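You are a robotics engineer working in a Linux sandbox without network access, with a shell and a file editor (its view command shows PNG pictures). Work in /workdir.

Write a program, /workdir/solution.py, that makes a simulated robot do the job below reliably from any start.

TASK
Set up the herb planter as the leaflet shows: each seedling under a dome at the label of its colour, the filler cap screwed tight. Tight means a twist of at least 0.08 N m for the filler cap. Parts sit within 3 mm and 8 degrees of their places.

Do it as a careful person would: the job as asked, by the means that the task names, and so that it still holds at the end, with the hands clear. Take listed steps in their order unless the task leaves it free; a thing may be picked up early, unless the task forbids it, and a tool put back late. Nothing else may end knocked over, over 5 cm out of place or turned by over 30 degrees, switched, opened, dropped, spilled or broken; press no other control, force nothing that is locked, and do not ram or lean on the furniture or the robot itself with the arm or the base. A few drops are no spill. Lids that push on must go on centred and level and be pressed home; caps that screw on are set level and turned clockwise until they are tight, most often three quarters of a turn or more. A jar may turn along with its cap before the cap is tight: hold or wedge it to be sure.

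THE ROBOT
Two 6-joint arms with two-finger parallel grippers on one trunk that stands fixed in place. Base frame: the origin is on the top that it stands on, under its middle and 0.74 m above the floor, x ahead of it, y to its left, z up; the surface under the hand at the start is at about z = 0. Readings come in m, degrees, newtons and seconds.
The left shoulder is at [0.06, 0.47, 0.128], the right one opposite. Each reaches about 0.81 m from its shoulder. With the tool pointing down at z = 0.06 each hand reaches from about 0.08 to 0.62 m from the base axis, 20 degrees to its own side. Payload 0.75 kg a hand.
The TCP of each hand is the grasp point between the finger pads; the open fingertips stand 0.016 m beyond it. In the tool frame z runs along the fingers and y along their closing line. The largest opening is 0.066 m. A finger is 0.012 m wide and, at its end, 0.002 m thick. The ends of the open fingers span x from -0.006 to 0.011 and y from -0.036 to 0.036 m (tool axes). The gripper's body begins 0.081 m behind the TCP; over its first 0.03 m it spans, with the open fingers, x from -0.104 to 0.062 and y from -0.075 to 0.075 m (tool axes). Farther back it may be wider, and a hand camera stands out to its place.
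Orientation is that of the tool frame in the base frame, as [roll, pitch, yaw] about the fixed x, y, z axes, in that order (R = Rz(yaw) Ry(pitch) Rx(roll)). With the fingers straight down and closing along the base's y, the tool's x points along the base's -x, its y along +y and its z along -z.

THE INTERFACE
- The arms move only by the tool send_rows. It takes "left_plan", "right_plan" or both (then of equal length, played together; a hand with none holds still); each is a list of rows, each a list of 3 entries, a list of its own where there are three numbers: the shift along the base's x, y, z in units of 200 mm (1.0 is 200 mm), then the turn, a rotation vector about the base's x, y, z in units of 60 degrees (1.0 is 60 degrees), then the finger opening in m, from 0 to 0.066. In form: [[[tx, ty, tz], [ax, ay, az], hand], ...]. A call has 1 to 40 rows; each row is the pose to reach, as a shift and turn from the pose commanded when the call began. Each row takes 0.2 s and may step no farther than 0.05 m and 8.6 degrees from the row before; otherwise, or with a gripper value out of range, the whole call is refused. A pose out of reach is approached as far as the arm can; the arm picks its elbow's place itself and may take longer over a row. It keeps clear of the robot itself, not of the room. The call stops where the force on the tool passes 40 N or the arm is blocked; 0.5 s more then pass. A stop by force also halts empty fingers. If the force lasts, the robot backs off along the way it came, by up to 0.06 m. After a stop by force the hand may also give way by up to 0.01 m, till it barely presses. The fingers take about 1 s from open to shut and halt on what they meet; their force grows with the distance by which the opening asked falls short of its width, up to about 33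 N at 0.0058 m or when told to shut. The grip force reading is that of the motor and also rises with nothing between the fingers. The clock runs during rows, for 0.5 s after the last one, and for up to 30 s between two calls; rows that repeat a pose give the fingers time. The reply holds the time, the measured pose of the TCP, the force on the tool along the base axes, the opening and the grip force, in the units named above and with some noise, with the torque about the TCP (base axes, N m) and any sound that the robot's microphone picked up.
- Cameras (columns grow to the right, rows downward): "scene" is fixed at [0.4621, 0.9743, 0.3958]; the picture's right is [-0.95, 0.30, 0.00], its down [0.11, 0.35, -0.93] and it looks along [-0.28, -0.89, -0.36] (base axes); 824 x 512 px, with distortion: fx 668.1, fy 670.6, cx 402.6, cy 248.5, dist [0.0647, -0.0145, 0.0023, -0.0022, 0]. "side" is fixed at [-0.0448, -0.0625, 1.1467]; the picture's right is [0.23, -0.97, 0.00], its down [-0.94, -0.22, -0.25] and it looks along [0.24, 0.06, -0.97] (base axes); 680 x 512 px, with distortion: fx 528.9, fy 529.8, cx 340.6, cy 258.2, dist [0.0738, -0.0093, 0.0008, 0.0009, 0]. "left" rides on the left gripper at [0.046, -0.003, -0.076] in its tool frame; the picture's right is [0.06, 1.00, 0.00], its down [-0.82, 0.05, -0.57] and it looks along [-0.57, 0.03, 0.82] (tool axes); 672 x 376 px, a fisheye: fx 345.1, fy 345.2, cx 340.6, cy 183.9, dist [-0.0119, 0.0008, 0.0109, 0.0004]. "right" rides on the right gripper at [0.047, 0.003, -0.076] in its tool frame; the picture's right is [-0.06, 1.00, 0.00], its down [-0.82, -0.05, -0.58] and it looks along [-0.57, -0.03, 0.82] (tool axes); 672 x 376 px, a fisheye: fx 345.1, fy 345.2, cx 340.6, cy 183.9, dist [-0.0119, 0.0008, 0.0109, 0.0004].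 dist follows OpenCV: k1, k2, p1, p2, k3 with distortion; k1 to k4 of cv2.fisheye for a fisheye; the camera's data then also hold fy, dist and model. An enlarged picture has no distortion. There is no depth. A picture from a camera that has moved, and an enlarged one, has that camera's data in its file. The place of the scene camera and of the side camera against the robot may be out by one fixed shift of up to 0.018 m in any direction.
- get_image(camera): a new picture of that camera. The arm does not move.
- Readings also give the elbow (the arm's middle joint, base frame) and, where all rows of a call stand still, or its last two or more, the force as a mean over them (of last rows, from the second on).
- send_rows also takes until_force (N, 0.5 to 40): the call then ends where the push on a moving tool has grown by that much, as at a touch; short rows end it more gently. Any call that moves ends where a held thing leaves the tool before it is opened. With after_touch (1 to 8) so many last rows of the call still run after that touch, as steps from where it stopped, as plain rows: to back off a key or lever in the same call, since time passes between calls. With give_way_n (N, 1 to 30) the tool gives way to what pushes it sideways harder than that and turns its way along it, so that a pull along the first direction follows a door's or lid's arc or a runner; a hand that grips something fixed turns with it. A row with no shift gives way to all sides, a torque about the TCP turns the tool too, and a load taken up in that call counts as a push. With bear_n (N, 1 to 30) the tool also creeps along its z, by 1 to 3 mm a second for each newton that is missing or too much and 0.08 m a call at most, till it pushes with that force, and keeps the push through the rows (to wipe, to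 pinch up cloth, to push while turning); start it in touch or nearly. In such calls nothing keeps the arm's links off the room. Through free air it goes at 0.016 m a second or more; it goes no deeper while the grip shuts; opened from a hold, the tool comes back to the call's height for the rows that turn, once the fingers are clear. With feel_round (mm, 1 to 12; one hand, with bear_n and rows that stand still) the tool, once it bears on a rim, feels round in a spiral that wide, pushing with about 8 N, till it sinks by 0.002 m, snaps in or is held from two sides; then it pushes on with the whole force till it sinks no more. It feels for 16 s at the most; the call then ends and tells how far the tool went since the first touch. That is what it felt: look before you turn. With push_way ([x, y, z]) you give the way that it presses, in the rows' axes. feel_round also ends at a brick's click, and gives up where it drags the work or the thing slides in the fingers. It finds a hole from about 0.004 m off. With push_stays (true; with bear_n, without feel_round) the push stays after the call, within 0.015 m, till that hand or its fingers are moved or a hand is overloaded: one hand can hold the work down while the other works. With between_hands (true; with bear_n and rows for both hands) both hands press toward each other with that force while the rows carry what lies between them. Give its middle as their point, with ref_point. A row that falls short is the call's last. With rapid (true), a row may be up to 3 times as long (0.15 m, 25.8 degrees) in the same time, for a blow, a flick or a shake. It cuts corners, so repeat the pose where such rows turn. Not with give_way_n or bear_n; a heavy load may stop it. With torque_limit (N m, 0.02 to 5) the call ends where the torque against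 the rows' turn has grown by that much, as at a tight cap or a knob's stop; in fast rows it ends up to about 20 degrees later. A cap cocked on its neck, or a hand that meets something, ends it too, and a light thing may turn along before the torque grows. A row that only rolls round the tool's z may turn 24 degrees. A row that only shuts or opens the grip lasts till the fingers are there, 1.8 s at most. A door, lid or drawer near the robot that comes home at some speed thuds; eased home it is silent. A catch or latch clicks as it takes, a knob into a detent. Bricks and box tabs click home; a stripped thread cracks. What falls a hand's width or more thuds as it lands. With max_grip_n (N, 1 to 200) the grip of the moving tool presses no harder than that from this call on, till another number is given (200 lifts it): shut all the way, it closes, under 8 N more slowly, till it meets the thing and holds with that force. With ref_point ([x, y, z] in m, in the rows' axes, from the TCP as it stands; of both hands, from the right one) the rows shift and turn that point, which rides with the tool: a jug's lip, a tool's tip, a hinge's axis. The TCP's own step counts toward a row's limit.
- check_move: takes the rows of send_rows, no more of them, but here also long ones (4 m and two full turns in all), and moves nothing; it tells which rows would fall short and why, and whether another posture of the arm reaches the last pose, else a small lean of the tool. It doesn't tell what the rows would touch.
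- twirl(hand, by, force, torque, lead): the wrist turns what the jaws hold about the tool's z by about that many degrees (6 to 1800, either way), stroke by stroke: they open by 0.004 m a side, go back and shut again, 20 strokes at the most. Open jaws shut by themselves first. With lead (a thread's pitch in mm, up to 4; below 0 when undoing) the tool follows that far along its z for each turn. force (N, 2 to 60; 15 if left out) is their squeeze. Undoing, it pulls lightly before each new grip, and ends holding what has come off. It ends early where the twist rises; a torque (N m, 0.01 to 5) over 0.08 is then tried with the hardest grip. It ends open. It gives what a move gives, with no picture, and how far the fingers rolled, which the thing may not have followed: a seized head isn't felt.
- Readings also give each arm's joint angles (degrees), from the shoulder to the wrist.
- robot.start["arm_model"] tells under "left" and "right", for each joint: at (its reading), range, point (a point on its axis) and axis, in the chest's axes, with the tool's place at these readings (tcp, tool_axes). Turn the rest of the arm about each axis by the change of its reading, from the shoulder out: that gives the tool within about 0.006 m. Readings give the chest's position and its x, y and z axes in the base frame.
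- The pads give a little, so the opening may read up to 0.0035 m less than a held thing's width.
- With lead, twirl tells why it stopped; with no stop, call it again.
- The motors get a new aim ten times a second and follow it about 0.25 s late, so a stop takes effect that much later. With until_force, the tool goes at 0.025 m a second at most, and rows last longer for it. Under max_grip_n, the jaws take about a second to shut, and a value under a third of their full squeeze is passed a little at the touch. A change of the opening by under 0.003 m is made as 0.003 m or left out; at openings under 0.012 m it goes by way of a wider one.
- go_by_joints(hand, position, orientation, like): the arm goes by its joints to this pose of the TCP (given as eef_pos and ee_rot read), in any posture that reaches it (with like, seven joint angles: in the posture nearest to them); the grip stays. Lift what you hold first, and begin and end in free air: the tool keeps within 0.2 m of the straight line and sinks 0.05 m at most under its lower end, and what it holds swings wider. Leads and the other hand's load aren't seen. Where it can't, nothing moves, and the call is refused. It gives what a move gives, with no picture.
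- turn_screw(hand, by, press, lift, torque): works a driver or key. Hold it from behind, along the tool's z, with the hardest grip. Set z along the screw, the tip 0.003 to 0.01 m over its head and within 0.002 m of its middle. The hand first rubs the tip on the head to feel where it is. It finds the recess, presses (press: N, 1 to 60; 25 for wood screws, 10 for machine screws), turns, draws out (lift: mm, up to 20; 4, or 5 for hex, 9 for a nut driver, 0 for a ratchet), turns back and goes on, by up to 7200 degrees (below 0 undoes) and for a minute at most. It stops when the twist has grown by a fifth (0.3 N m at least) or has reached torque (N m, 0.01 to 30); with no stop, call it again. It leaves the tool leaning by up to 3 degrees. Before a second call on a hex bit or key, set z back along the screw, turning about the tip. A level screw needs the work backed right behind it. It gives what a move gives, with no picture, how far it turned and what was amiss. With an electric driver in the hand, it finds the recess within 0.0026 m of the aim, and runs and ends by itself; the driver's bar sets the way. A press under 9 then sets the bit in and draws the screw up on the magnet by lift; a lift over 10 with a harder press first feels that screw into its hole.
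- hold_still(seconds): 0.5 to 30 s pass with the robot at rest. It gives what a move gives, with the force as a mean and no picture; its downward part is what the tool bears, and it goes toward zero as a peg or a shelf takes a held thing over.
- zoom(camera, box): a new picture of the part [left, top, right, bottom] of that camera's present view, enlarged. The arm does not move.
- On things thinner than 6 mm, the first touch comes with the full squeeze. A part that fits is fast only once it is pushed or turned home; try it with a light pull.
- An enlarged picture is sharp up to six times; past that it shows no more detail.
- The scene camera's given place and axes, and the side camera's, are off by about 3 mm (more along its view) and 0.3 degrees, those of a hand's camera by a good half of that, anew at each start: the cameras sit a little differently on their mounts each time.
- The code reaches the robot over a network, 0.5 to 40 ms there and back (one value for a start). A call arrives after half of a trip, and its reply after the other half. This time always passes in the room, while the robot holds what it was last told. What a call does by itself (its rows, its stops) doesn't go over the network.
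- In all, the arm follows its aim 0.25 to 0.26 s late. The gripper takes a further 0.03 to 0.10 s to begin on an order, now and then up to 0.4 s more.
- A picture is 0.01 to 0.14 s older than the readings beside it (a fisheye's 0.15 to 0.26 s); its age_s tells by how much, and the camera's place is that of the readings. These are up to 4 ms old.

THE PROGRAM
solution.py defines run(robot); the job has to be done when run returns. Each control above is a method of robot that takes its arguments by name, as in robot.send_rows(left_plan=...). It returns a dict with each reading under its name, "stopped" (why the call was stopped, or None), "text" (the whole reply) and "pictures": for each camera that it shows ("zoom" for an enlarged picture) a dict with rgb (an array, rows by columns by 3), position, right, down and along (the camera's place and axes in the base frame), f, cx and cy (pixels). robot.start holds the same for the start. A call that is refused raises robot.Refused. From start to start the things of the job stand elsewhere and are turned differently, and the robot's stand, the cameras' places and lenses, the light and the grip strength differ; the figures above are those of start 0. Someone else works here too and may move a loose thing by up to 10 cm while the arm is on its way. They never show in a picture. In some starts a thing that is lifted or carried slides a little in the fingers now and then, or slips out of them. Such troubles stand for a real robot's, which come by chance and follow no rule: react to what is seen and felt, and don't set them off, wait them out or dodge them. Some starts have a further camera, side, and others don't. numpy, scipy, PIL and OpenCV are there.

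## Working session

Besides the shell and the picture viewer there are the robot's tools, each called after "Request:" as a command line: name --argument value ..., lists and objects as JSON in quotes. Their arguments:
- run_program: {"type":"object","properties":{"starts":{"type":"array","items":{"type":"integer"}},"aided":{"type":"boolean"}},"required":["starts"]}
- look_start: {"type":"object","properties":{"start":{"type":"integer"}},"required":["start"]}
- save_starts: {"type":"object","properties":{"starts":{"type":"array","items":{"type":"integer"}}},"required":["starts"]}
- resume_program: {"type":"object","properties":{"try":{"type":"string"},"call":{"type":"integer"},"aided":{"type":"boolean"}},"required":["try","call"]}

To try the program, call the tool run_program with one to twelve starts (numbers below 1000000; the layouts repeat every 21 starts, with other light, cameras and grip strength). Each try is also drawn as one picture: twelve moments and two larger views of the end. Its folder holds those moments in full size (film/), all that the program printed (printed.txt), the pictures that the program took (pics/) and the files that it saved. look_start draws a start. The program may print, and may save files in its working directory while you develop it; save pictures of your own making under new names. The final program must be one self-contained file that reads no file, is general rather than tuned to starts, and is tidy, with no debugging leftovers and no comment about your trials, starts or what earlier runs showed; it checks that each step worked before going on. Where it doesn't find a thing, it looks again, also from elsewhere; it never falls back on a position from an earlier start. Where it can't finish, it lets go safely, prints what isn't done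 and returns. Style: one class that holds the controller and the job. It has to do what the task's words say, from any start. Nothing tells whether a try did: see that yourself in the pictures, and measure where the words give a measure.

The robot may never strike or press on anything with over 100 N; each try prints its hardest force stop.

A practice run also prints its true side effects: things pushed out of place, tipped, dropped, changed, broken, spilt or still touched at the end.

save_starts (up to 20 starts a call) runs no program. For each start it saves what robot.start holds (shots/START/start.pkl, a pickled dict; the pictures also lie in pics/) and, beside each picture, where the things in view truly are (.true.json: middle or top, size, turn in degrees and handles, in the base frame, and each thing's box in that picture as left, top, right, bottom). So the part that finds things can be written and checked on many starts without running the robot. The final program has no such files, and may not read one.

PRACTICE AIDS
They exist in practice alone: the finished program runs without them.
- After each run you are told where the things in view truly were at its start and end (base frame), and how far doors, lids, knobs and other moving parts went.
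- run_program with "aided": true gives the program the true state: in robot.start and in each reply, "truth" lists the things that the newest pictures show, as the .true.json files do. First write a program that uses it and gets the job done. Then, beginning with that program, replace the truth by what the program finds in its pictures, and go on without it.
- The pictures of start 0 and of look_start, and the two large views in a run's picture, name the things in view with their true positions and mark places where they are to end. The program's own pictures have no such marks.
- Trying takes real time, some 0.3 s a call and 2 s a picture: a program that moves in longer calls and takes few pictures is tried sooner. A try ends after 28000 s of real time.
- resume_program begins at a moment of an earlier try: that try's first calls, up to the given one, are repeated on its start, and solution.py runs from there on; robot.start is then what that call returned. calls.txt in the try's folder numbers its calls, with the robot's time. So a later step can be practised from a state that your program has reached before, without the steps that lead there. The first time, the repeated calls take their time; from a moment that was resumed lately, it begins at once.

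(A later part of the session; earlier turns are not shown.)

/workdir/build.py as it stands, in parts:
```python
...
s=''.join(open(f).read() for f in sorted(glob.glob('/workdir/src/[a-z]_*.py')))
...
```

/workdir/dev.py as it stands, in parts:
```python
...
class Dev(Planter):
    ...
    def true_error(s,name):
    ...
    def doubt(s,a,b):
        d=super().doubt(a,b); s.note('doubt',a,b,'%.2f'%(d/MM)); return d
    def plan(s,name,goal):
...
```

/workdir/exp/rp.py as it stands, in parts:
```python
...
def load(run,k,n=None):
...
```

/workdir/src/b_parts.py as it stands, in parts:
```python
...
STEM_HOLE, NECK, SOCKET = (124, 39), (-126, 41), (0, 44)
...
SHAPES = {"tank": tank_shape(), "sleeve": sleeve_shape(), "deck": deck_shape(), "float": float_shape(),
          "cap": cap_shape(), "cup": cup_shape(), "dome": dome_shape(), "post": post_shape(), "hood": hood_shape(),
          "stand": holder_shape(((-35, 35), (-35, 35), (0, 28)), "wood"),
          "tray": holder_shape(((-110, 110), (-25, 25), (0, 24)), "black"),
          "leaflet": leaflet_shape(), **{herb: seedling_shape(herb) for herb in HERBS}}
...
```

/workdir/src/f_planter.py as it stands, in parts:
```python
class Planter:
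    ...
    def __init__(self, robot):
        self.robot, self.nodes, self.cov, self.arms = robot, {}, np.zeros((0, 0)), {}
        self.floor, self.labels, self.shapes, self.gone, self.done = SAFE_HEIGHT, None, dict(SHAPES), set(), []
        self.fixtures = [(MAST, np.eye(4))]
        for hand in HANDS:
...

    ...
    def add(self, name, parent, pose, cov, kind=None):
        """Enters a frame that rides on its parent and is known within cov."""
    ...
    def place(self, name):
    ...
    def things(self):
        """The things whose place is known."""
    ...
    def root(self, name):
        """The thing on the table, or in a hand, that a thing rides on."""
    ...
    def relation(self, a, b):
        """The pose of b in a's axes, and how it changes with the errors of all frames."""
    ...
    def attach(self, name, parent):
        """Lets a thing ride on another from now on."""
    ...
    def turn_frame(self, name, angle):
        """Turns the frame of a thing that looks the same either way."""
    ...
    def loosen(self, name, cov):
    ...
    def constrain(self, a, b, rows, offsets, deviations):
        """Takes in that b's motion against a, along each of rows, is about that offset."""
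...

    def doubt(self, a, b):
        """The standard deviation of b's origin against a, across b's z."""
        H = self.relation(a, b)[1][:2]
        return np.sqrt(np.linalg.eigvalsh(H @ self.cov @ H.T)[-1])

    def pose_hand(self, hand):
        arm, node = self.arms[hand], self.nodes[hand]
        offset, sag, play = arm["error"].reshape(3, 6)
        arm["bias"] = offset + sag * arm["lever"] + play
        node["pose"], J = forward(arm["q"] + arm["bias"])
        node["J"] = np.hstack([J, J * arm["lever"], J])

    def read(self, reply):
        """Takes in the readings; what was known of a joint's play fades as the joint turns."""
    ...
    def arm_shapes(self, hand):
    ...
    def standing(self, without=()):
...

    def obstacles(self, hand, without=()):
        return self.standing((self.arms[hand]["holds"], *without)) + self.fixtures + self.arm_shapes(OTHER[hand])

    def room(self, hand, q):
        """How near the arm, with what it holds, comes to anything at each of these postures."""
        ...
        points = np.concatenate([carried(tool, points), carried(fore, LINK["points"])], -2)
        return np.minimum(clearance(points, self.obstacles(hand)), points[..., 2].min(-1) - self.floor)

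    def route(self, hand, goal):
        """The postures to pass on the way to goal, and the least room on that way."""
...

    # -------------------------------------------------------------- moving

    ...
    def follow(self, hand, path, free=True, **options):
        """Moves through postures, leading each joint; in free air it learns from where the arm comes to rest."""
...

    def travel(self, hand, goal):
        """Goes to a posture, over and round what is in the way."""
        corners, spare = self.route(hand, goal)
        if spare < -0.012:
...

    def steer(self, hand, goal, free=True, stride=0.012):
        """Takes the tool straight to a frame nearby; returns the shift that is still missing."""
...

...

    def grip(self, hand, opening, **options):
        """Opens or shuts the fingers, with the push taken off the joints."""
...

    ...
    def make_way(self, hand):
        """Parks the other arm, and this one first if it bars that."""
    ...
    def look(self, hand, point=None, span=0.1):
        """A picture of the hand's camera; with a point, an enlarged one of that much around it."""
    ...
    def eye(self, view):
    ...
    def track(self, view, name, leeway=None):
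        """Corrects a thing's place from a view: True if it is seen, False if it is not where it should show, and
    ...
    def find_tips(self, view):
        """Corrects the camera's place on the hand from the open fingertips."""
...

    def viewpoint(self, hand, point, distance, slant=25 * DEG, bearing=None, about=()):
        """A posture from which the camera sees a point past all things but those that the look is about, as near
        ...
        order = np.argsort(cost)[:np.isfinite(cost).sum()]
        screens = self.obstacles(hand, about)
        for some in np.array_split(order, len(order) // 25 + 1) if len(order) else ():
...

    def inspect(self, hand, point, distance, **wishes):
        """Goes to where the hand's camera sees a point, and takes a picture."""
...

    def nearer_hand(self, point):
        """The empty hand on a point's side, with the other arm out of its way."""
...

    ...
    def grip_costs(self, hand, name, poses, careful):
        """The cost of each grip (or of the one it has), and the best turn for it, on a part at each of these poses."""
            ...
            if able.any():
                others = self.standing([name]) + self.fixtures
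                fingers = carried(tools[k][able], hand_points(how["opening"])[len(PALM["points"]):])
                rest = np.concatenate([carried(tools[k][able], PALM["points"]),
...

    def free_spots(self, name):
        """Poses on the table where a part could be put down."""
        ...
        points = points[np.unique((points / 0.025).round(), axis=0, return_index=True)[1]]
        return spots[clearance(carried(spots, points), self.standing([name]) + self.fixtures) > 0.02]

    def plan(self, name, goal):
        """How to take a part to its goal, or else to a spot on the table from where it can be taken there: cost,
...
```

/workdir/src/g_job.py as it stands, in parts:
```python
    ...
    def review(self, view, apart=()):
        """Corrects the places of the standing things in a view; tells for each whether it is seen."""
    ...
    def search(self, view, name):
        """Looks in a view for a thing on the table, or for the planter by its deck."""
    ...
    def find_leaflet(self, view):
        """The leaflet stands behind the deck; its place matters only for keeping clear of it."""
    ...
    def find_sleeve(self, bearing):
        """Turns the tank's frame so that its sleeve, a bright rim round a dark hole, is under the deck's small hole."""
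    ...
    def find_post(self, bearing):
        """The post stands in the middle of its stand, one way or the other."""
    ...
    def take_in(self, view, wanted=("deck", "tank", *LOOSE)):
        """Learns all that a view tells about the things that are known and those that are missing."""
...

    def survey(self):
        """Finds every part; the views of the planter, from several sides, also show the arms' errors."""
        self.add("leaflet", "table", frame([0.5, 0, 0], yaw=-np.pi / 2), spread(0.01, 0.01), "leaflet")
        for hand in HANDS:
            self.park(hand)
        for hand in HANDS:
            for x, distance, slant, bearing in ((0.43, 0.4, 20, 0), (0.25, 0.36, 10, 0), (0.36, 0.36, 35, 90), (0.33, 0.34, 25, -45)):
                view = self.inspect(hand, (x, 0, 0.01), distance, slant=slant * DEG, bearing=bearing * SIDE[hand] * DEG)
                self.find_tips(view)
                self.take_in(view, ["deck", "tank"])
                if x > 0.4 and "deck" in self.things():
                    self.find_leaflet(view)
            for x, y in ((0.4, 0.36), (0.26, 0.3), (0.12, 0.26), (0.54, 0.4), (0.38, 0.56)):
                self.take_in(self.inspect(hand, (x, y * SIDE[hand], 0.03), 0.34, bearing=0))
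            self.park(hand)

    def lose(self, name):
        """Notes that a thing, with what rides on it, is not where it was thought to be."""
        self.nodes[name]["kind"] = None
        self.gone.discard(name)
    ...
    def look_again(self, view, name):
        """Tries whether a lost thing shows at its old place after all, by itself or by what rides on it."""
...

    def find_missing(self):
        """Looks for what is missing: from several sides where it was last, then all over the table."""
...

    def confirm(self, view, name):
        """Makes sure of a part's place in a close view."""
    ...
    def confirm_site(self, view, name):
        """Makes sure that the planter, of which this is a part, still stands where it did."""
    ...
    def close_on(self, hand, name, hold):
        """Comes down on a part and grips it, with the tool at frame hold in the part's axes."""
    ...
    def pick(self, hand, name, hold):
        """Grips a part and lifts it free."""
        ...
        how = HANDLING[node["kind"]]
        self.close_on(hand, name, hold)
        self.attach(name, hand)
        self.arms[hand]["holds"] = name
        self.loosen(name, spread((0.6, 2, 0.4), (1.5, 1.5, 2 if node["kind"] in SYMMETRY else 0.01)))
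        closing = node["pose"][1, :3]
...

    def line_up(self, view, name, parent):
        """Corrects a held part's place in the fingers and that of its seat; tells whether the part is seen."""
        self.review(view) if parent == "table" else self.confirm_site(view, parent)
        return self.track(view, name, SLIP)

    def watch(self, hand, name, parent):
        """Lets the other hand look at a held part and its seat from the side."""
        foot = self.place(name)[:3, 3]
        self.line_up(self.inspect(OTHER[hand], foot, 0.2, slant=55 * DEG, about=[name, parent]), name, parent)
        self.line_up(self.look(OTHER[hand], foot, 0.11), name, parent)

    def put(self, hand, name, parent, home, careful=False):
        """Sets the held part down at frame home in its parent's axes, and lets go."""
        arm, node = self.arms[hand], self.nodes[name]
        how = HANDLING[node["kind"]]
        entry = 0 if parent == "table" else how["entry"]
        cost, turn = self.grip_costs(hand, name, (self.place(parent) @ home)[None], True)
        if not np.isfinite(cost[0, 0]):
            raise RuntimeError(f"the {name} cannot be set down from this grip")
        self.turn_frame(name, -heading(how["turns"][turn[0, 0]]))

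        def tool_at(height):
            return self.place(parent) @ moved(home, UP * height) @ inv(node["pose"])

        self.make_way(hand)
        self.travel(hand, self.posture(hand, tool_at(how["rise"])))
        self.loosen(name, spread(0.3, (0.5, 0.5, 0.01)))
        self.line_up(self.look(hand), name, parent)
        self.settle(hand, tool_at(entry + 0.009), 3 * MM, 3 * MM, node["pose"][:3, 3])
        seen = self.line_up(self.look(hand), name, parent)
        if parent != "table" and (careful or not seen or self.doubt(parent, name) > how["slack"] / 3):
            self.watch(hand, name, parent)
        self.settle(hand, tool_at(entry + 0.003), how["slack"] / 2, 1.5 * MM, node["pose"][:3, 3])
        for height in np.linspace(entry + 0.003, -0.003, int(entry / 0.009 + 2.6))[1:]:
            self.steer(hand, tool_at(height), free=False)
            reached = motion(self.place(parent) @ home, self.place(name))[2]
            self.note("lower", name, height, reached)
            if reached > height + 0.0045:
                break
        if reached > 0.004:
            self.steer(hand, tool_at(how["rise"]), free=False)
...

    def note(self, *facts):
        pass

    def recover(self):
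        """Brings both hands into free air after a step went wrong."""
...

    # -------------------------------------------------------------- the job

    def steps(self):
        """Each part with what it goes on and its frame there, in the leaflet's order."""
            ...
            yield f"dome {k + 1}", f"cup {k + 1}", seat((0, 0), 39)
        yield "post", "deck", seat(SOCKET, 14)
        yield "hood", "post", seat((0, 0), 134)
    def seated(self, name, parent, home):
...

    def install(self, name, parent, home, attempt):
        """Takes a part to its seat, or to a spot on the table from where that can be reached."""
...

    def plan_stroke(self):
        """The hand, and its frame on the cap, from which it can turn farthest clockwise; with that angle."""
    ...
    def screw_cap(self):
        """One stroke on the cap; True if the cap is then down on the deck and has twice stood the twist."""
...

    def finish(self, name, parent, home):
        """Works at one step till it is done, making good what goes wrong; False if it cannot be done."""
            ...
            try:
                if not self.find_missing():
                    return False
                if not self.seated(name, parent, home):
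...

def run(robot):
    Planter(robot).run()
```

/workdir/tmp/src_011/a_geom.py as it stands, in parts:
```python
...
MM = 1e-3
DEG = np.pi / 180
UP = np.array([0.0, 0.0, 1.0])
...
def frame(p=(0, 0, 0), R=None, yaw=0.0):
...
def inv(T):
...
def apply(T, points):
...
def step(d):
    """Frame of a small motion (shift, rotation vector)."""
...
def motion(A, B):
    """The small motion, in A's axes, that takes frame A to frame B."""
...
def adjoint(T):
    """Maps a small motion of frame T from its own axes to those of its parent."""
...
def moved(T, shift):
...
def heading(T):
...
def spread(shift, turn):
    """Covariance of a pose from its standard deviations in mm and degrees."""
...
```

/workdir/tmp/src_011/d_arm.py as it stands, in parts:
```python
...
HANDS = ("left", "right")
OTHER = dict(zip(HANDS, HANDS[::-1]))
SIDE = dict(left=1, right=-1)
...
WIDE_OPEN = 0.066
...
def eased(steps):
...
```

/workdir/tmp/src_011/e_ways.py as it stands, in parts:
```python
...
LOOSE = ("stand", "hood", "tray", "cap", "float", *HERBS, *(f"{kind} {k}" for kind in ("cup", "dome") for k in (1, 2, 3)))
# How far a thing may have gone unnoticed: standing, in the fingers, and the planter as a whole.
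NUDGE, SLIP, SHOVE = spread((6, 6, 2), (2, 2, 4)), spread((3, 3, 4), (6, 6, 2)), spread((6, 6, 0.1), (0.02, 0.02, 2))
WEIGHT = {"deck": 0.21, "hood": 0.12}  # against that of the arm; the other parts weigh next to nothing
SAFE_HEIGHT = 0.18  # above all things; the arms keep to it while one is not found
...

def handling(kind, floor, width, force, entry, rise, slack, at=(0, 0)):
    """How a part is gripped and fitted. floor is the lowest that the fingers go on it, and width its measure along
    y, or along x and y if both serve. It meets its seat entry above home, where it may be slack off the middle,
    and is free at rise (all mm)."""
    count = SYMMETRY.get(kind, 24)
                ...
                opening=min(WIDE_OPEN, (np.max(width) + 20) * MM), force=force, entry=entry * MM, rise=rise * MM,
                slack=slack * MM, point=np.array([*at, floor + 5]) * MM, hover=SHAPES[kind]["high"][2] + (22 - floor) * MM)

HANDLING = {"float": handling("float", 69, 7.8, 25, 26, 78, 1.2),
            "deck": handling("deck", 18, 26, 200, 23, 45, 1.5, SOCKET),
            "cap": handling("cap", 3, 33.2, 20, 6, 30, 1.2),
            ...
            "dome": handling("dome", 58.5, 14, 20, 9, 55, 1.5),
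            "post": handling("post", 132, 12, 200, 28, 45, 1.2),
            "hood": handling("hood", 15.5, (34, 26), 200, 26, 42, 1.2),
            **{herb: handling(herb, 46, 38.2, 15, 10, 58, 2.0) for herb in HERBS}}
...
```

```bash
cd /workdir && for k in 3 4 7 13; do echo "== $k"; awk '/STATE before hood/{f=1} f' runs/011_start$k/dev.txt | grep -E 'PLAN|DONE|FAILED|TROUBLE|lower|doubt|REPLY|grip|hood +(True|False|None)' | sed -E 's/\[ +/[/g; s/ +/ /g' | cut -d' ' -f2,5- | sed -E 's/ shown [0-9.]+//; s/len [0-9]+ //' | cut -c1-125 | awk '/PLAN/{n++} {a[NR]=$0} /lower hood 0.0[12]/&&!s{s=NR} END{for(i=(s>12?s-12:1);i<=s+7&&i<=NR;i++)print a[i]}'; done; python3 - <<'E'
import json,glob
for t in json.load(open(glob.glob('/workdir/shots/0/pics/*side.true.json')[0]))['things']:
    if 'post' in t['name']: print(t)
E
```

```text
== 3
581 grip right 0.0540 width 54.3
583 grip right 0.0660 width 66.0
584 hood True sh 0.65 chi 1.6 d [-0.47 1.22 -0.45] [0.21 -0.06 0.24] err [-0.89 1.81 -0.09] tilt 0.1/0 yaw 0.4
584 PLAN hood right lean 7 cost 0.5 None
586 hood True sh 0.66 chi 1.3 d [0.19 0.41 -0.16] [0.15 -0.07 0.05] err [-0.94 1.72 -0.11] tilt 0.1/0 yaw 0.4
588 hood True sh 0.68 chi 2.9 d [0.15 -0.78 -0.24] [-0.07 -0.05 0.04] err [-1.02 1.94 -0.16] tilt 0.1/0 yaw 0.4
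590 grip right 0.0000 width 33.3
594 hood True sh 0.87 chi 0.5 d [0.11 -0.21 0.39] [-0.01 -0.07 -0.24] err [-0.10 2.59 -0.35] tilt 0.6/0 yaw -0.1
596 hood True sh 0.89 chi 3.2 d [0.18 -0.37 0.11] [0.13 0.01 0.06] err [0.06 3.04 0.56] tilt 0.2/0 yaw 0.2
596 doubt post hood 0.68
598 hood True sh 0.65 chi 1.8 d [-0.10 -0.66 -0.21] [0.09 -0.01 -0.23] err [-0.50 3.24 0.39] tilt 0.2/0 yaw 0.2
599 hood True sh 0.64 chi 5.8 d [-0.22 0.62 0.33] [0.22 -0.17 0.10] err [-0.43 3.26 0.42] tilt 0.2/0 yaw 0.2
604 lower hood 0.0210 0.0219
605 lower hood 0.0130 0.0142
606 lower hood 0.0050 0.0053
607 lower hood -0.0030 0.0010
608 grip right 0.0540 width 54.3
610 grip right 0.0660 width 66.0
611 hood True sh 0.75 chi 33.3 d [-0.16 -3.68 0.80] [3.15 0.22 -0.15] err [0.21 3.13 -0.55] tilt 3.0/3 yaw 0.2
611 PLAN hood right lean 7 cost 0.6 None
== 4
549 PLAN hood left lean -15 cost 1.1 None
554 hood True sh 1.00 chi 3.2 d [0.70 0.16 0.79] [0.19 -0.09 -0.18] err [-1.58 2.57 0.11] tilt 0.0/0 yaw 0.2
556 hood True sh 1.00 chi 1.5 d [0.15 0.10 0.42] [0.24 -0.03 -0.10] err [-1.65 2.63 0.11] tilt 0.0/0 yaw 0.1
558 grip left 0.0000 width 25.2
562 hood True sh 0.90 chi 2.5 d [-0.68 -0.31 0.39] [0.17 -0.16 0.68] err [-0.98 0.87 -0.22] tilt 0.3/0 yaw 0.8
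564 hood True sh 0.93 chi 2.5 d [0.23 0.08 -0.22] [0.16 -0.00 -0.04] err [-0.78 0.45 -0.05] tilt 0.2/1 yaw 0.5
564 doubt post hood 0.70
566 hood True sh 0.88 chi 7.1 d [-0.18 -0.42 1.73] [-0.05 0.20 -0.31] err [-0.27 0.69 0.13] tilt 0.5/1 yaw 0.4
567 hood True sh 0.88 chi 4.2 d [0.30 0.23 0.32] [0.19 -0.42 0.00] err [-0.16 0.76 -0.12] tilt 0.4/1 yaw 0.4
572 lower hood 0.0210 0.0192
573 lower hood 0.0130 0.0121
574 lower hood 0.0050 0.0047
575 lower hood -0.0030 0.0025
576 grip left 0.0540 width 54.2
578 grip left 0.0660 width 66.0
579 hood True sh 0.86 chi 19.0 d [0.19 -2.89 1.18] [3.33 0.46 -0.55] err [-0.02 1.13 -0.79] tilt 2.9/3 yaw 0.6
579 DONE hood [0.33 -0.88 2.02] [2.78 0.41 -0.38] {'name': 'lamp hood', 'centre': [0.165, -0.023, 0.228], 'size': [0.23, 0.08
== 7
393 PLAN hood left lean -30 cost 2.0 None
397 hood True sh 1.00 chi 0.5 d [-0.09 -0.15 0.07] [0.06 -0.05 0.13] err [0.99 4.76 0.05] tilt 0.1/0 yaw 0.9
399 hood True sh 0.96 chi 0.8 d [-0.37 0.17 0.02] [0.15 -0.01 0.11] err [0.89 4.78 0.05] tilt 0.1/0 yaw 0.9
401 grip left 0.0000 width 25.4
405 hood True sh 0.71 chi 1.8 d [0.74 -0.32 0.32] [0.34 -0.39 0.11] err [3.77 2.13 0.66] tilt 1.1/1 yaw 0.9
409 hood True sh 0.77 chi 2.3 d [0.33 0.22 -0.28] [-0.13 -0.04 -0.16] err [4.39 1.61 0.06] tilt 0.4/0 yaw 0.7
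409 doubt post hood 0.85
411 hood True sh 0.87 chi 1.1 d [0.02 -0.16 -0.25] [-0.24 0.21 -0.31] err [4.20 1.70 -0.04] tilt 0.3/0 yaw 0.5
412 hood True sh 0.94 chi 0.7 d [-0.22 -0.07 0.08] [0.06 0.12 0.02] err [4.22 1.72 -0.13] tilt 0.2/0 yaw 0.5
417 lower hood 0.0210 0.0233
418 lower hood 0.0130 0.0179
419 TROUBLE RuntimeError: the hood does not go home
420 grip left 0.0000 width 25.4
423 hood True sh 0.70 chi 0.3 d [0.17 0.11 -0.00] [-0.01 -0.17 0.09] err [4.17 1.97 -0.24] tilt 0.3/0 yaw 0.7
425 hood True sh 0.82 chi 1.6 d [-0.00 -0.14 -0.25] [0.04 -0.05 0.09] err [4.62 1.66 0.25] tilt 0.8/1 yaw 0.1
427 hood True sh 0.84 chi 0.7 d [-0.35 -0.01 0.05] [-0.05 0.29 -0.11] err [3.92 1.60 0.05] tilt 0.7/1 yaw 0.1
428 hood True sh 0.96 chi 2.0 d [-0.26 -0.04 0.29] [0.09 0.11 0.02] err [3.95 1.64 0.01] tilt 0.7/1 yaw 0.1
== 13
470 grip left 0.0540 width 54.3
472 grip left 0.0660 width 66.1
473 hood True sh 0.99 chi 0.8 d [-0.69 0.27 -0.23] [0.16 0.05 0.03] err [1.81 -2.53 -0.08] tilt 0.1/0 yaw -1.1
473 PLAN hood right lean 0 cost 0.1 None
478 hood True sh 0.75 chi 4.0 d [0.48 -0.61 -1.17] [-0.09 -0.10 0.03] err [1.77 -2.63 -0.15] tilt 0.1/0 yaw -1.1
480 hood True sh 0.70 chi 6.2 d [0.10 0.39 1.07] [0.16 -0.03 -0.09] err [1.81 -2.59 -0.05] tilt 0.0/0 yaw -1.1
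485 grip right 0.0000 width 25.2
489 hood True sh 0.96 chi 1.8 d [-0.47 -0.35 0.56] [0.47 0.13 -0.15] err [-0.03 -4.34 -0.23] tilt 0.5/0 yaw -0.5
491 hood True sh 0.90 chi 0.4 d [-0.08 -0.09 0.09] [0.11 0.15 -0.01] err [-0.09 -3.80 0.28] tilt 0.6/1 yaw -0.5
491 doubt post hood 0.77
493 hood False sh 0.59 chi 1.9 d [0.24 0.61 0.71] [-0.04 -0.16 0.00] err [-0.44 -3.67 0.71] tilt 0.5/1 yaw -0.5
494 hood False sh 0.50 chi 1.8 d [0.17 0.60 -0.20] [0.21 -0.36 -0.10] err [-0.45 -3.69 0.72] tilt 0.5/1 yaw -0.5
499 lower hood 0.0210 0.0223
500 lower hood 0.0130 0.0128
501 lower hood 0.0050 0.0043
502 lower hood -0.0030 0.0043
503 TROUBLE RuntimeError: the hood does not go home
504 grip right 0.0000 width 25.2
507 hood True sh 0.90 chi 1.6 d [-0.11 -0.38 0.09] [0.24 -0.14 0.15] err [0.68 -2.21 -0.32] tilt 0.6/1 yaw -1.0
509 hood True sh 0.96 chi 5.3 d [0.00 0.44 -0.04] [-0.27 -0.12 0.16] err [0.18 -2.10 -0.10] tilt 0.2/1 yaw -0.9
{'name': 'lamp post', 'centre': [0.289, -0.376, 0.084], 'size': [0.02, 0.012, 0.16], 'yaw': -126.0, 'tilt': 0, 'foot_top_z': [0.004, 0.164], 'box': [515, 253, 551, 280]}
{'name': 'post holder', 'centre': [0.289, -0.376, 0.014], 'size': [0.07, 0.07, 0.028], 'yaw': -126.0, 'tilt': 0, 'foot_top_z': [0.0, 0.028], 'box': [494, 253, 544, 299]}
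```

```bash
cd /workdir && cat exp/plantest.py; grep -h PLAN runs/011_start*/dev.txt | awk '{n=$5; if($6 ~ /^[0-9]$/) n=n" "$6; r=($0 ~ /None$/)?"direct":"relay"; c[n" "r]++} END{for(k in c) print k, c[k]}' | sort | tr '\n' ';'
```

```text
import sys,pickle,json,time,glob
exec(''.join(open(f).read() for f in sorted(glob.glob('/workdir/src/[a-f]_*.py'))))
np.set_printoptions(precision=2,suppress=True,linewidth=200)
KIND={'planter tank':'tank','planter deck':'deck','level float':'float','planting cup':'cup','basil seedling':'green','shiso seedling':'purple','chive seedling':'yellow','seedling dome':'dome','lamp post':'post','lamp hood':'hood','filler cap':'cap','post holder':'stand','seedling holder':'tray'}
def truthT(t):
    T=frame([t['centre'][0],t['centre'][1],t['foot_top_z'][0]],yaw=t['yaw']*DEG)
    return T@frame([0,.0295,0]) if t['name']=='lamp hood' else T
def all_truth(k):
    out=[]
    for f in sorted(glob.glob(f'/workdir/shots/{k}/pics/*.true.json')):
        for t in json.load(open(f))['things']:
            if t['name'] in KIND and not any(u['name']==t['name'] and np.allclose(u['centre'],t['centre'],atol=.003) for u in out): out.append(t)
    return out
class Fake:
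    def __init__(s,k): s.start=pickle.load(open(f'/workdir/shots/{k}/start.pkl','rb'))
def world(k):
    P=Planter(Fake(k)); n={}
    for t in all_truth(k):
        kind=KIND[t['name']]; n[kind]=n.get(kind,0)+1
        P.add(kind+(' %d'%n[kind] if kind in('cup','dome') else ''),'table',truthT(t),spread(1,1),kind)
    D=P.place('deck'); far=apply(D,SHAPES['deck']['corners'])[:,0].max()
    lf=pickle.load(open('/workdir/exp/leaf.pkl','rb'))[k]
    P.add('leaflet','table',frame([lf[1],lf[2],0],yaw=lf[3]),spread(1,1),'leaflet'); P.floor=0
    return P
if __name__=='__main__':
  for k in map(int,sys.argv[1:]):
    P=world(k); out=[]; t0=time.time()
    jobs=[('float','tank',seat(STEM_HOLE,4)),('deck','tank',seat((0,0),64)),('cap','deck',seat(NECK,17))]
    jobs+=[('cup %d'%(i+1),'deck',seat(HOLES[i],-22)) for i in range(3)]+[(HERBS[i],'cup %d'%(i+1),seat((0,0),3)) for i in range(3)]
    jobs+=[('dome %d'%(i+1),'cup %d'%(i+1),seat((0,0),39)) for i in range(3)]+[('post','deck',seat(SOCKET,14)),('hood','post',seat((0,0),134))]
    for name,parent,st in jobs:
        if name not in P.nodes or parent not in P.nodes: out.append(name+' ?'); continue
        txt=name+':'
        for leg in range(3):
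            w=P.plan(name,P.place(parent)@st); how=HANDLING[P.nodes[name]['kind']]
            if not np.isfinite(w['cost']): txt+=' NONE'; break
            txt+=' %s%+d%s(%.1f)'%(w['hand'][0],np.arcsin(w['hold'][2,0])/DEG,'x' if name=='hood' and abs(w['hold'][0,1])>.5 else '',w['cost'])
            if w['spot'] is None: break
            txt+='@%.2f,%.2f'%tuple(w['spot'][:2,3])+(',%d'%(heading(w['spot'])/DEG) if name in SYMMETRY else ''); P.nodes[name]['pose']=w['spot']
        P.add(name,parent,st,spread(1,1),P.nodes[name]['kind']); out+=[txt]*bool('@' in txt or 'NONE' in txt or w['cost']>1.5 or name=='hood')
    print(k,'%.0fs'%(time.time()-t0),' | '.join(out),flush=True)
cap direct 7;cap relay 2;cup 1 direct 7;cup 2 direct 8;cup 3 direct 7;deck direct 7;dome 1 direct 8;dome 2 direct 8;dome 3 direct 7;float direct 7;green direct 7;hood direct 39;hood relay 3;post direct 20;purple direct 9;yellow direct 8;
```

```bash
cd /workdir && python3 - <<'E'
import re,glob,collections,numpy as np
L=collections.defaultdict(list); F=collections.defaultdict(list); D=collections.defaultdict(list); Z=collections.defaultdict(list)
for f in sorted(glob.glob('runs/011_start*/dev.txt')):
    for l in open(f):
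        m=re.search(r'lower (\w+)(?: \d)? (\S+) (\S+)',l)
        if m:
            k='seed' if m[1] in('green','purple','yellow') else m[1]; h,r=float(m[2])*1e3,float(m[3])*1e3
            (F if h<-2 else L)[k].append(round(r if h<-2 else r-h,1))
        m=re.search(r'doubt .*?(\w+)(?: \d)? (\d\.\d+)$',l)
        if m: D['seed' if m[1] in('green','purple','yellow') else m[1]].append(float(m[2]))
        m=re.search(r'DONE (\w+)(?: \d)? \[(.*?)\] \[(.*?)\]',l)
        if m: Z['seed' if m[1] in('green','purple','yellow') else m[1]].append([float(x) for x in (m[2]+' '+m[3]).split()])
for k in F: print(k,'lag',np.percentile(L[k] or [0],[0,10,50,90,100]).round(1),'final',np.percentile(F[k],[0,10,50,90,100]).round(1),'doubt',np.percentile(D[k] or [0],[0,50,100]).round(2),'done mean',np.mean(Z[k],0).round(1),'max',np.abs(Z[k]).max(0).round(1))
E
```

```text
float lag [-0.9 -0.7  0.   1.1  4.2] final [-0.4 -0.4  0.1  0.4  0.5] doubt [0.3  0.31 0.41] done mean [-0.1  0.1 -0.  -0.1  0.1  0. ] max [1.  0.4 0.4 0.4 0.2 0.2]
deck lag [-1.2 -0.4  0.6  1.5  2.2] final [-0.6 -0.2  0.1  1.3  2.5] doubt [0.64 0.67 0.77] done mean [ 0.1 -0.1 -0.1 -0.  -0.1  0. ] max [0.3 0.4 0.4 0.1 0.1 0.1]
cap lag [-1.4 -0.9  0.1  1.3  1.5] final [-0.9 -0.4  0.5  0.7  0.8] doubt [0.29 0.31 0.37] done mean [-0.   0.2 -4.1 -0.1  0.1  0. ] max [0.2 0.4 4.4 0.3 0.5 0.1]
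cup lag [-1.7 -1.3  0.   1.   3.6] final [-1.6 -1.  -0.2  0.1  1. ] doubt [0.29 0.31 0.35] done mean [ 0.2  0.1  0.   0.1 -0.  -0. ] max [0.9 0.7 0.4 0.2 0.2 0.4]
seed lag [-2.9 -1.1  0.4  1.6  2.3] final [-0.6 -0.4  0.2  1.1  3.5] doubt [0.36 0.4  1.15] done mean [ 0.3  0.1  0.5 -0.1  0.2 -0.1] max [1.2 1.  1.  1.  0.8 0.8]
dome lag [-2.6 -1.3  0.   1.2  5.4] final [-0.5 -0.5 -0.2  0.1  0.2] doubt [0.25 0.3  0.45] done mean [-0.2  0.1  0.   0.1  0.   0. ] max [1.4 0.8 1.2 0.4 0.5 0.2]
post lag [-2.6 -1.   2.   5.8 11. ] final [-5.2 -3.1 -0.8  1.1  2.4] doubt [0.41 0.48 3.29] done mean [-0.1 -0.2 -1.2 -0.1 -0.1 -0. ] max [0.3 0.3 3.2 0.3 0.5 1. ]
hood lag [-3.8 -1.8 -0.2  1.2  4.9] final [-0.4  0.6  1.9  5.1  5.5] doubt [0.46 0.52 0.85] done mean [ 0.3 -0.9  2.   2.8  0.4 -0.4] max [0.3 0.9 2.  2.8 0.4 0.4]
```

```bash
cd /workdir && cat > tmp/ed1.py <<'E'
import re
def sub(f,a,b,n=1):
    p='/workdir/'+f; s=open(p).read(); assert s.count(a)>=1,(f,a); assert n!=1 or s.count(a)==1,(f,a,s.count(a)); open(p,'w').write(s.replace(a,b))
def between(f,a,b,new):
    p='/workdir/'+f; s=open(p).read(); i=s.index(a); j=s.index(b,i); open(p,'w').write(s[:i]+new+s[j:])
E
cat > tmp/e.py <<'E'
exec(open('/workdir/tmp/ed1.py').read())
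e,f,g='src/e_ways.py','src/f_planter.py','src/g_job.py'
sub(e,'''# How far a thing may have gone unnoticed: standing, in the fingers, and the planter as a whole.
NUDGE, SLIP, SHOVE = spread((6, 6, 2), (2, 2, 4)), spread((3, 3, 4), (6, 6, 2)), spread((6, 6, 0.1), (0.02, 0.02, 2))
''','''# How far a thing may have gone unnoticed: standing, in the fingers (tool axes), and the planter as a whole.
NUDGE, SLIP, SHOVE = spread((6, 6, 2), (2, 2, 4)), spread((3, 1, 4), (2, 6, 2)), spread((6, 6, 0.1), (0.02, 0.02, 2))
SWAY = spread(0.1, (1.2, 1.2, 0.6))  # the post's play in its socket
''')
sub(e,'def handling(kind, floor, width, force, entry, rise, slack, at=(0, 0)):','def handling(kind, floor, width, force, entry, rise, slack, twist=0.0, at=(0, 0)):')
sub(e,'''    and is free at rise (all mm)."""''','''    and is free at rise (all mm). Where it sticks it is twisted to and fro by twist degrees."""''')
sub(e,'''                slack=slack * MM, point=np.array([*at, floor + 5]) * MM, hover=SHAPES[kind]["high"][2] + (22 - floor) * MM)''',
'''                slack=slack * MM, twist=twist * DEG, point=np.array([*at, floor + 5]) * MM,
                hover=SHAPES[kind]["high"][2] + (22 - floor) * MM)''')
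sub(e,'23, 45, 1.5, SOCKET)','23, 45, 1.5, 0.4, SOCKET)')
sub(e,'handling("post", 132, 12, 200, 28, 45, 1.2)','handling("post", 132, 12, 200, 27, 45, 1.2, 2.0)')
sub(e,'200, 26, 42, 1.2)','200, 26, 42, 1.2, 2.0)')

between(f,'    def doubt(','    def pose_hand','''    def doubt(self, a, b):
        """The greatest standard deviation of b's origin against a across b's z, and its bearing."""
        H = self.relation(a, b)[1][:2]
        values, axes = np.linalg.eigh(H @ self.cov @ H.T)
        x, y = self.place(b)[:2, :2] @ axes[:, 1]
        return np.sqrt(values[1]), np.arctan2(y, x)

    def slip(self, name):
        """How far a held part may slide between the fingertips and swing about them, in its own axes."""
        A = adjoint(inv(self.nodes[name]["pose"]) @ frame(FINGERTIP))
        return A @ SLIP @ A.T

''')
between(f,'    def obstacles(','    def room(','''    def bulk(self, without):
        """All that is in the way but one thing; a lost thing counts as being where it was last."""
        return [(node["shape"], self.place(name)) for name, node in self.nodes.items()
                if node["shape"] and name != without] + self.fixtures

''')
sub(f,'''        return np.minimum(clearance(points, self.obstacles(hand)), points[..., 2].min(-1) - self.floor)''',
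'''        obstacles = self.bulk(arm["holds"]) + self.arm_shapes(OTHER[hand])
        return np.minimum(clearance(points, obstacles), points[..., 2].min(-1) - self.floor)''')
between(f,'    def route(','    # -------------------------------------------------------------- moving','''    def route(self, hand, goal, effort=0):
        """The postures to pass on the way to goal, and the room to spare on that way. If no plain way is free,
        that many bends of the best one are tried."""
        start, rng = self.arms[hand]["q"], np.random.default_rng(0)
        first, last = self.room(hand, np.array([start, goal]))

        def spare(via):
            path = np.vstack([np.linspace(a, b, 2 + int(np.abs(b - a) @ SWING / 0.02))
                              for a, b in zip([start, *via], [*via, goal])])
            gone = np.r_[0, np.cumsum(np.abs(np.diff(path, axis=0)) @ SWING)]
            wanted = np.minimum(np.minimum(first + 0.15 * gone, last + 0.15 * (gone[-1] - gone)) - 0.003, 0.025)
            return (self.room(hand, path) - wanted).min()

        ways = [[raised(start, height, radius), raised(goal, height, radius)]
                for height, radius in ((0.25, 1), (0.32, 1), (0.39, 1), (0.32, 0.36), (0.45, 0.33), (0.45, 0.22))]
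        best, most = [], spare([])
        for k in range(len(ways) + effort):
            if most >= 0:
                break
            if k < len(ways):
                via = ways[k]
            else:
                bend = rng.standard_normal((2, 6)) * rng.choice([0, 0.03, 0.08], (2, 1)) / SWING
                via = np.clip((best if len(best) else ways[0]) + bend, JOINT_LOW + 3 * DEG, JOINT_HIGH - 3 * DEG)
            room = spare(via)
            if room > most:
                best, most = via, room
        return [*best, goal], most

''')
sub(f,'corners, spare = self.route(hand, goal)','corners, spare = self.route(hand, goal, effort=120)')
between(f,'    def steer(','    def grip(','''    def steer(self, hand, goal, free=True):
        """Takes the tool straight to a frame nearby."""
        start = self.place(hand)
        d = motion(start, goal)
        shares = eased(max(np.linalg.norm(d[:3]) / 0.012, np.linalg.norm(d[3:]) / (5 * DEG)))
        self.follow(hand, self.posture(hand, np.array([start @ step(d * share) for share in shares])), free)

    def settle(self, hand, goal, sideways, upward, tip=(0, 0, 0), free=True):
        """Steers to a frame till a point that rides on the tool is that near its place; returns what is missing."""
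        for blocked in (-0.007, -0.003, -0.003, -0.003):
            self.steer(hand, goal, free)
            missing = apply(goal, tip) - apply(self.place(hand), tip)
            if np.linalg.norm(missing[:2]) < sideways and abs(missing[2]) < upward or not free and missing[2] < blocked:
                break
        return missing

''')
sub(f,'screens = self.obstacles(hand, about)','screens = self.standing(about) + self.fixtures + self.arm_shapes(OTHER[hand])')
sub(f,'others = self.standing([name]) + self.fixtures\n','others = self.bulk(name)\n')
sub(f,'clearance(carried(spots, points), self.standing([name]) + self.fixtures) > 0.02','clearance(carried(spots, points), self.bulk(name)) > 0.02')

between(g,'    def survey(','    def lose(','''    def survey(self):
        """Finds every part; the views of the planter, from several sides, also show the arms' errors."""
        self.add("leaflet", "table", frame([0.5, 0, 0], yaw=-np.pi / 2), spread(0.01, 0.01), "leaflet")
        for hand in HANDS:
            self.attempt(self.park, hand)
        for hand in HANDS:
            for x, y, distance, slant, bearing in SURVEY:
                point = (x, y * SIDE[hand], 0.03 if y else 0.01)
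                view = self.attempt(self.inspect, hand, point, distance, slant * DEG, bearing * SIDE[hand] * DEG)
                if view and y:
                    self.take_in(view)
                elif view:
                    self.find_tips(view)
                    self.take_in(view, ["deck", "tank"])
                    if x > 0.4 and "deck" in self.things():
                        self.find_leaflet(view)
            self.attempt(self.park, hand)

''')
sub(e,'''# How far a thing may have gone unnoticed''','''# The first views of the left hand, mirrored for the right: the point (x, y) and distance (m), slant and bearing.
SURVEY = ((0.43, 0, 0.4, 20, 0), (0.25, 0, 0.36, 10, 0), (0.36, 0, 0.36, 35, 90), (0.33, 0, 0.34, 25, -45),
          *((x, y, 0.34, 25, 0) for x, y in ((0.4, 0.36), (0.26, 0.3), (0.12, 0.26), (0.54, 0.4), (0.38, 0.56))))
# How far a thing may have gone unnoticed''')
between(f,'    def inspect(','    def nearer_hand','''    def inspect(self, hand, point, distance, slant=25 * DEG, bearing=None, about=()):
        """Goes to where the hand's camera sees a point, and takes a picture."""
        posture = self.viewpoint(hand, np.array(point, float), distance, slant, bearing, about)
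        self.arms[hand]["opening"] = WIDE_OPEN
        self.travel(hand, posture)
        return self.look(hand)

''')
sub(f,'def viewpoint(self, hand, point, distance, slant=25 * DEG, bearing=None, about=()):','def viewpoint(self, hand, point, distance, slant, bearing, about):')

sub(g,'''        self.close_on(hand, name, hold)
        self.attach(name, hand)
''','''        self.close_on(hand, name, hold)
        node["ends"] = [(node["parent"], node["pose"])]
        self.attach(name, hand)
''')
between(g,'    def line_up(','    def note(','''    def line_up(self, view, name, parent):
        """Corrects a held part's place in the fingers and that of its seat; tells whether the part is seen."""
        self.review(view) if parent == "table" else self.confirm_site(view, parent)
        return self.track(view, name, self.slip(name))

    def watch(self, hand, name, parent, bearing):
        """Lets the other hand look at a held part and its seat from the side; tells whether the part is seen."""
        foot = self.place(name)[:3, 3]
        seen = self.line_up(self.inspect(OTHER[hand], foot, 0.2, 55 * DEG, bearing, [name, parent]), name, parent)
        return self.line_up(self.look(OTHER[hand], foot, 0.11), name, parent) or seen

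    def tool_for(self, name, parent, pose):
        """The tool's frame that brings the held part to a pose in its parent's axes."""
        return self.place(parent) @ pose @ inv(self.nodes[name]["pose"])

    def bring_over(self, hand, name, parent, home, careful):
        """Brings the held part right over its seat, looking with both hands till its place there is sure."""
        node, how = self.nodes[name], HANDLING[self.nodes[name]["kind"]]
        entry = 0 if parent == "table" else how["entry"]
        self.make_way(hand)
        self.travel(hand, self.posture(hand, self.tool_for(name, parent, moved(home, UP * how["rise"]))))
        self.loosen(name, self.slip(name) / (6 if careful else 30))
        self.line_up(self.look(hand), name, parent)
        self.settle(hand, self.tool_for(name, parent, moved(home, UP * (entry + 0.009))), 3 * MM, 3 * MM, node["pose"][:3, 3])
        sure = self.line_up(self.look(hand), name, parent) and not careful
        for looks in range(3 if parent != "table" else int(name == "post")):
            doubt, bearing = self.doubt(parent, name)
            if sure and doubt < how["slack"] * (0.4, 0.55, 0.7)[looks]:
                break
            sure = self.watch(hand, name, parent, bearing + np.pi / 2) or sure
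        self.settle(hand, self.tool_for(name, parent, moved(home, UP * (entry + 0.003))), how["slack"] / 2, 1.5 * MM,
                    node["pose"][:3, 3])

    def wiggle(self, hand, name, parent, pose, size):
        """Presses the held part toward a pose while circling round it and twisting."""
        how, turn = HANDLING[self.nodes[name]["kind"]], np.linspace(0, 4 * np.pi, 21)
        poses = [pose @ frame(swell * how["slack"] * np.array([np.cos(a), np.sin(a), 0]), yaw=swell * how["twist"] * np.sin(1.5 * a))
                 for a, swell in zip(turn, size * np.sqrt(np.abs(np.sin(turn / 4))))]
        self.follow(hand, self.posture(hand, self.tool_for(name, parent, np.array(poses))), free=False)

    def lower(self, hand, name, parent, home):
        """Lowers the held part step by step, working it about where it hangs back; True if it gets home."""
        entry = 0 if parent == "table" else HANDLING[self.nodes[name]["kind"]]["entry"]
        for height in np.linspace(entry + 0.003, -0.003, int(entry / 0.009 + 2.6))[1:]:
            self.steer(hand, self.tool_for(name, parent, moved(home, UP * height)), free=False)
            for size in (0.9, 1.8, 0):
                behind = motion(self.place(parent) @ home, self.place(name))[2] - max(height, -0.001)
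                self.note("lower", name, height, behind + max(height, -0.001))
                if behind < 0.0038 or not size or not entry:
                    break
                self.wiggle(hand, name, parent, moved(home, UP * height), size)
            if behind > 0.005:
                return False
        return True

    def put(self, hand, name, parent, home, careful=False):
        """Sets the held part down at frame home in its parent's axes, and lets go."""
        node = self.nodes[name]
        how = HANDLING[node["kind"]]
        self.turn_frame(name, -heading(how["turns"][self.grip_costs(hand, name, (self.place(parent) @ home)[None], True)[1][0, 0]]))
        node["ends"][1:] = [(parent, home)]
        self.bring_over(hand, name, parent, home, careful)
        if not self.lower(hand, name, parent, home):
            self.steer(hand, self.tool_for(name, parent, moved(home, UP * how["rise"])), free=False)
            raise RuntimeError(f"the {name} does not go home")
        self.grip(hand, how["opening"])
        self.arms[hand]["holds"] = None
        if parent == "table":
            T = self.place(name)
            self.add(name, parent, frame([*T[:2, 3], 0], yaw=heading(T)),
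                     spread((2, 2, 0.2), (0.15, 0.15, 1.5 if node["kind"] in SYMMETRY else 0.01)), node["kind"])
        else:
            self.attach(name, parent)
            self.loosen(name, spread((1, 1, 2), (2, 2, 1 if node["kind"] in SYMMETRY else 0.01)))
            self.constrain(parent, name, np.eye(6), motion(node["pose"], home), [0.8 * MM, 0.8 * MM, 2 * MM] + [1 * DEG] * 3)
            self.loosen(self.root(parent), SHOVE / 40)
            if parent == "post":
                self.loosen(parent, SWAY)
        self.withdraw(hand, name)

    def withdraw(self, hand, name):
        """Lifts the open hand off a part and looks how that stands."""
        self.steer(hand, moved(self.place(hand), UP * HANDLING[self.nodes[name]["kind"]]["hover"]))
        self.grip(hand, WIDE_OPEN)
        view, top = self.look(hand), apply(self.place(name), UP * self.nodes[name]["shape"]["high"][2])
        self.review(view, [name])
        if not (self.track(view, name, NUDGE) or self.track(self.look(hand, top, 0.07), name, NUDGE)):
            raise self.lose(name)

    def put_aside(self, hand):
        """Sets what a hand holds down on a free spot of the table."""
        name = self.arms[hand]["holds"]
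        spots = self.free_spots(name)
        cost = self.grip_costs(hand, name, spots, False)[0][:, 0]
        spots = spots[np.argsort(cost + 3 * np.linalg.norm(spots[:, :3, 3] - self.place(name)[:3, 3], axis=1))[:40]]
        cost = self.grip_costs(hand, name, spots, True)[0][:, 0]
        if not np.isfinite(cost.min()):
            raise RuntimeError(f"no spot to put the {name} down")
        self.put(hand, name, "table", spots[cost.argmin()])

''')
between(g,'    def recover(','    # -------------------------------------------------------------- the job','''    def dropped(self, hand):
        """Notes that a part has left the fingers; it is sought first where it came from or was to go, if it was
        over one of these, or else on the table below."""
        name, self.arms[hand]["holds"] = self.arms[hand]["holds"], None
        node, T = self.nodes[name], self.place(name)
        near = [(parent, pose) for parent, pose in node["ends"]
                if np.linalg.norm((self.place(parent) @ pose - T)[:2, 3]) < 0.012]
        parent, pose = (near or [("table", frame([*T[:2, 3], 0], yaw=heading(T)))])[0]
        self.add(name, parent, pose, spread((2, 2, 1), (0.5, 0.5, 2 if node["kind"] in SYMMETRY else 0.01)), node["kind"])
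        self.lose(name)

    def recover(self):
        """Brings both hands into free air after a step went wrong."""
        for hand, arm in self.arms.items():
            if arm["holds"]:
                self.grip(hand, 0)
                if arm["width"] < HANDLING[arm["holds"].split()[0]]["width"].min() - 0.005:
                    self.dropped(hand)
            if not arm["holds"] and arm["opening"] == 0:
                self.grip(hand, min(arm["width"] + 0.02, WIDE_OPEN))
            if self.room(hand, arm["q"]) < 0.012:
                self.steer(hand, moved(self.place(hand), UP * 0.04), free=False)

    def attempt(self, action, *arguments):
        """Does something; if that goes wrong, tells why, gets clear and returns None."""
        try:
            return action(*arguments)
        except RuntimeError as trouble:
            print(trouble)
        for _ in range(3):
            try:
                return self.recover()
            except RuntimeError as trouble:
                print(trouble)

''')
sub(g,'seat(SOCKET, 14)','seat(SOCKET, 15)')
between(g,'    def install(','    def plan_stroke','''    def install(self, name, parent, home, tries):
        """Takes a part to its seat, or to a spot on the table from where that can be reached."""
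        goal = self.place(parent) @ home
        for hand in HANDS:
            if self.arms[hand]["holds"]:
                if tries % 5 and np.isfinite(self.grip_costs(hand, name, goal[None], True)[0][0, 0]):
                    return self.put(hand, name, parent, home, careful=True)
                return self.put_aside(hand)
        way = self.plan(name, goal)
        if not np.isfinite(way["cost"]):
            raise RuntimeError(f"no way to bring the {name} to its place")
        self.pick(way["hand"], name, way["hold"])
        self.put(way["hand"], name, *((parent, home) if way["spot"] is None else ("table", way["spot"])))

''')
between(g,'    def finish(','def run(robot)','''    def work_on(self, name, parent, home, tries):
        """One try at a step; True once it is done."""
        self.find_missing()
        if not self.seated(name, parent, home):
            self.install(name, parent, home, tries)
        if not self.seated(name, parent, home):
            return False
        if name == "cap":
            return self.screw_cap()
        self.constrain(parent, name, np.eye(6)[2:3], motion(self.nodes[name]["pose"], home)[2:3], [0.3 * MM])
        return True

    def finish(self, name, parent, home):
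        """Works at one step till it is done, making good what goes wrong; False if it cannot be done."""
        return any(self.attempt(self.work_on, name, parent, home, tries) for tries in range(14))

    def run(self):
        self.survey()
        for name, parent, home in self.steps():
            if not self.finish(name, parent, home):
                break
            self.done.append(name)
        for hand in HANDS * 3:
            if self.arms[hand]["holds"]:
                self.attempt(self.put_aside, hand)
        for hand in HANDS:
            self.attempt(self.make_way, hand)
        left = [name for name, _, _ in self.steps() if name not in self.done]
        print("Not done: " + ", ".join(left) if left else "The planter is set up.")


''')
between(g,'    def find_missing(','    def confirm(','''    def look_for(self, name, tries):
        """One look for a missing thing: from some side where it was last, or at some part of the table."""
        bearing, known = tries * 50 * DEG, "deck" if name == "labels" else name
        if name == "sleeve" and name not in self.nodes:
            return self.find_sleeve(bearing)
        if name == "post" and self.nodes.get(name, dict(parent="stand"))["parent"] == "stand":
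            return self.find_post(bearing)
        near = known in self.nodes and tries < 6
        point = apply(self.place(known), SHAPES[known.split()[0]]["middle"]) if near else GRID[tries % len(GRID)]
        view = self.inspect(self.nearer_hand(point), point, 0.28 + 0.08 * (tries % 2), bearing=bearing, about=[known])
        if near and name in self.nodes:
            self.look_again(view, name)
        self.take_in(view)

    def find_missing(self, needed):
        """Looks for all that is missing, each thing for a while; it cannot go on without those that are needed."""
        for name in list(self.gone):
            self.lose(name)
        self.searches = {name: count for name, count in self.searches.items() if name in self.missing()}
        while wanted := [name for name in self.missing() if self.searches.get(name, 0) < len(GRID) + 6]:
            self.floor, tries = SAFE_HEIGHT, self.searches.get(wanted[0], 0)
            self.searches[wanted[0]] = tries + 1
            self.attempt(self.look_for, wanted[0], tries)
        self.floor = 0.0
        for name in {"deck", "labels", "tank", *needed} & set(self.missing()):
            raise RuntimeError(f"the {name} cannot be found")

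''')
sub(g,'        self.find_missing()\n','        self.find_missing([name, parent] + ["sleeve"] * (name == "float"))\n')
sub(e,'''# How far a thing may have gone unnoticed''','''GRID = [(x, y, 0.03) for y in (-0.5, -0.3, -0.1, 0.1, 0.3, 0.5) for x in (0.12, 0.3, 0.48)]  # for a further search
# How far a thing may have gone unnoticed''')
sub(f,'''        self.floor, self.labels, self.shapes, self.gone, self.done = SAFE_HEIGHT, None, dict(SHAPES), set(), []
''','''        self.floor, self.labels, self.shapes = SAFE_HEIGHT, None, dict(SHAPES)
        self.gone, self.searches, self.done = set(), {}, []
''')
d='dev.py'
between(d,'    def steer(','    def travel(','''    def steer(s,hand,goal,free=True):
        super().steer(hand,goal,free); m=(goal-s.place(hand))[:3,3]; s.note('steer',hand,'free' if free else 'touch','miss',m/MM,'rot',motion(s.place(hand),goal)[3:]/DEG,'z %.1f'%(goal[2,3]/MM))
    def wiggle(s,hand,name,*a):
        s.note('WIGGLE',name,a[-1]); super().wiggle(hand,name,*a)
    def lower(s,hand,name,parent,home):
        s.note('OVER',name,parent,motion(s.place(parent)@home,s.place(name))/np.r_[[MM]*3,[DEG]*3],s.true_error(name),'|',s.true_error(parent) if parent!='table' else ''); return super().lower(hand,name,parent,home)
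    def dropped(s,hand):
        name=s.arms[hand]['holds']; s.note('DROPPED',name,s.place(name)[:3,3]/MM); super().dropped(hand); s.note('DROPPED to',s.nodes[name]['parent'])
''')
sub(d,"s.note('doubt',a,b,'%.2f'%(d/MM))","s.note('doubt',a,b,'%.2f'%(d[0]/MM))")
E
python3 tmp/e.py && python3 build.py dev && timeout 550 python3 exp/dry.py 12; grep -cE 'DONE' tmp/dev.txt; grep -E 'TROUBLE|FAILED|Error' tmp/dev.txt | head
```

```text
1979 lines
The planter is set up.
calls 521 real 35
14
```

```bash
cd /workdir && cat > tmp/e.py <<'E'
exec(open('/workdir/tmp/ed1.py').read())
e,f,g='src/e_ways.py','src/f_planter.py','src/g_job.py'
sub(g,'''        self.turn_frame(name, -heading(how["turns"][self.grip_costs(hand, name, (self.place(parent) @ home)[None], True)[1][0, 0]]))
''','''        cost, turn = self.grip_costs(hand, name, (self.place(parent) @ home)[None], True)
        if not np.isfinite(cost[0, 0]):
            raise RuntimeError(f"the {name} cannot be set down from this grip")
        self.turn_frame(name, -heading(how["turns"][turn[0, 0]]))
''')
sub(g,'''        bearing, known = tries * 50 * DEG, "deck" if name == "labels" else name
''','''        bearing, known = tries * 50 * DEG, "deck" if name == "labels" else name
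        if dict(labels="deck", sleeve="tank", post="stand").get(name) in self.missing():
            return
''')
E
python3 tmp/e.py && python3 build.py dev && timeout 550 python3 exp/dry.py 3; cp -r src tmp/src_012
```

```text
1984 lines
no way to bring the deck to its place
no way to bring the deck to its place
no way to bring the deck to its place
no way to bring the deck to its place
no way to bring the deck to its place
no way to bring the deck to its place
no way to bring the deck to its place
no way to bring the deck to its place
no way to bring the deck to its place
no way to bring the deck to its place
no way to bring the deck to its place
no way to bring the deck to its place
no way to bring the deck to its place
no way to bring the deck to its place
Not done: deck, cap, cup 1, cup 2, cup 3, green, purple, yellow, dome 1, dome 2, dome 3, post, hood
calls 87 real 120
```

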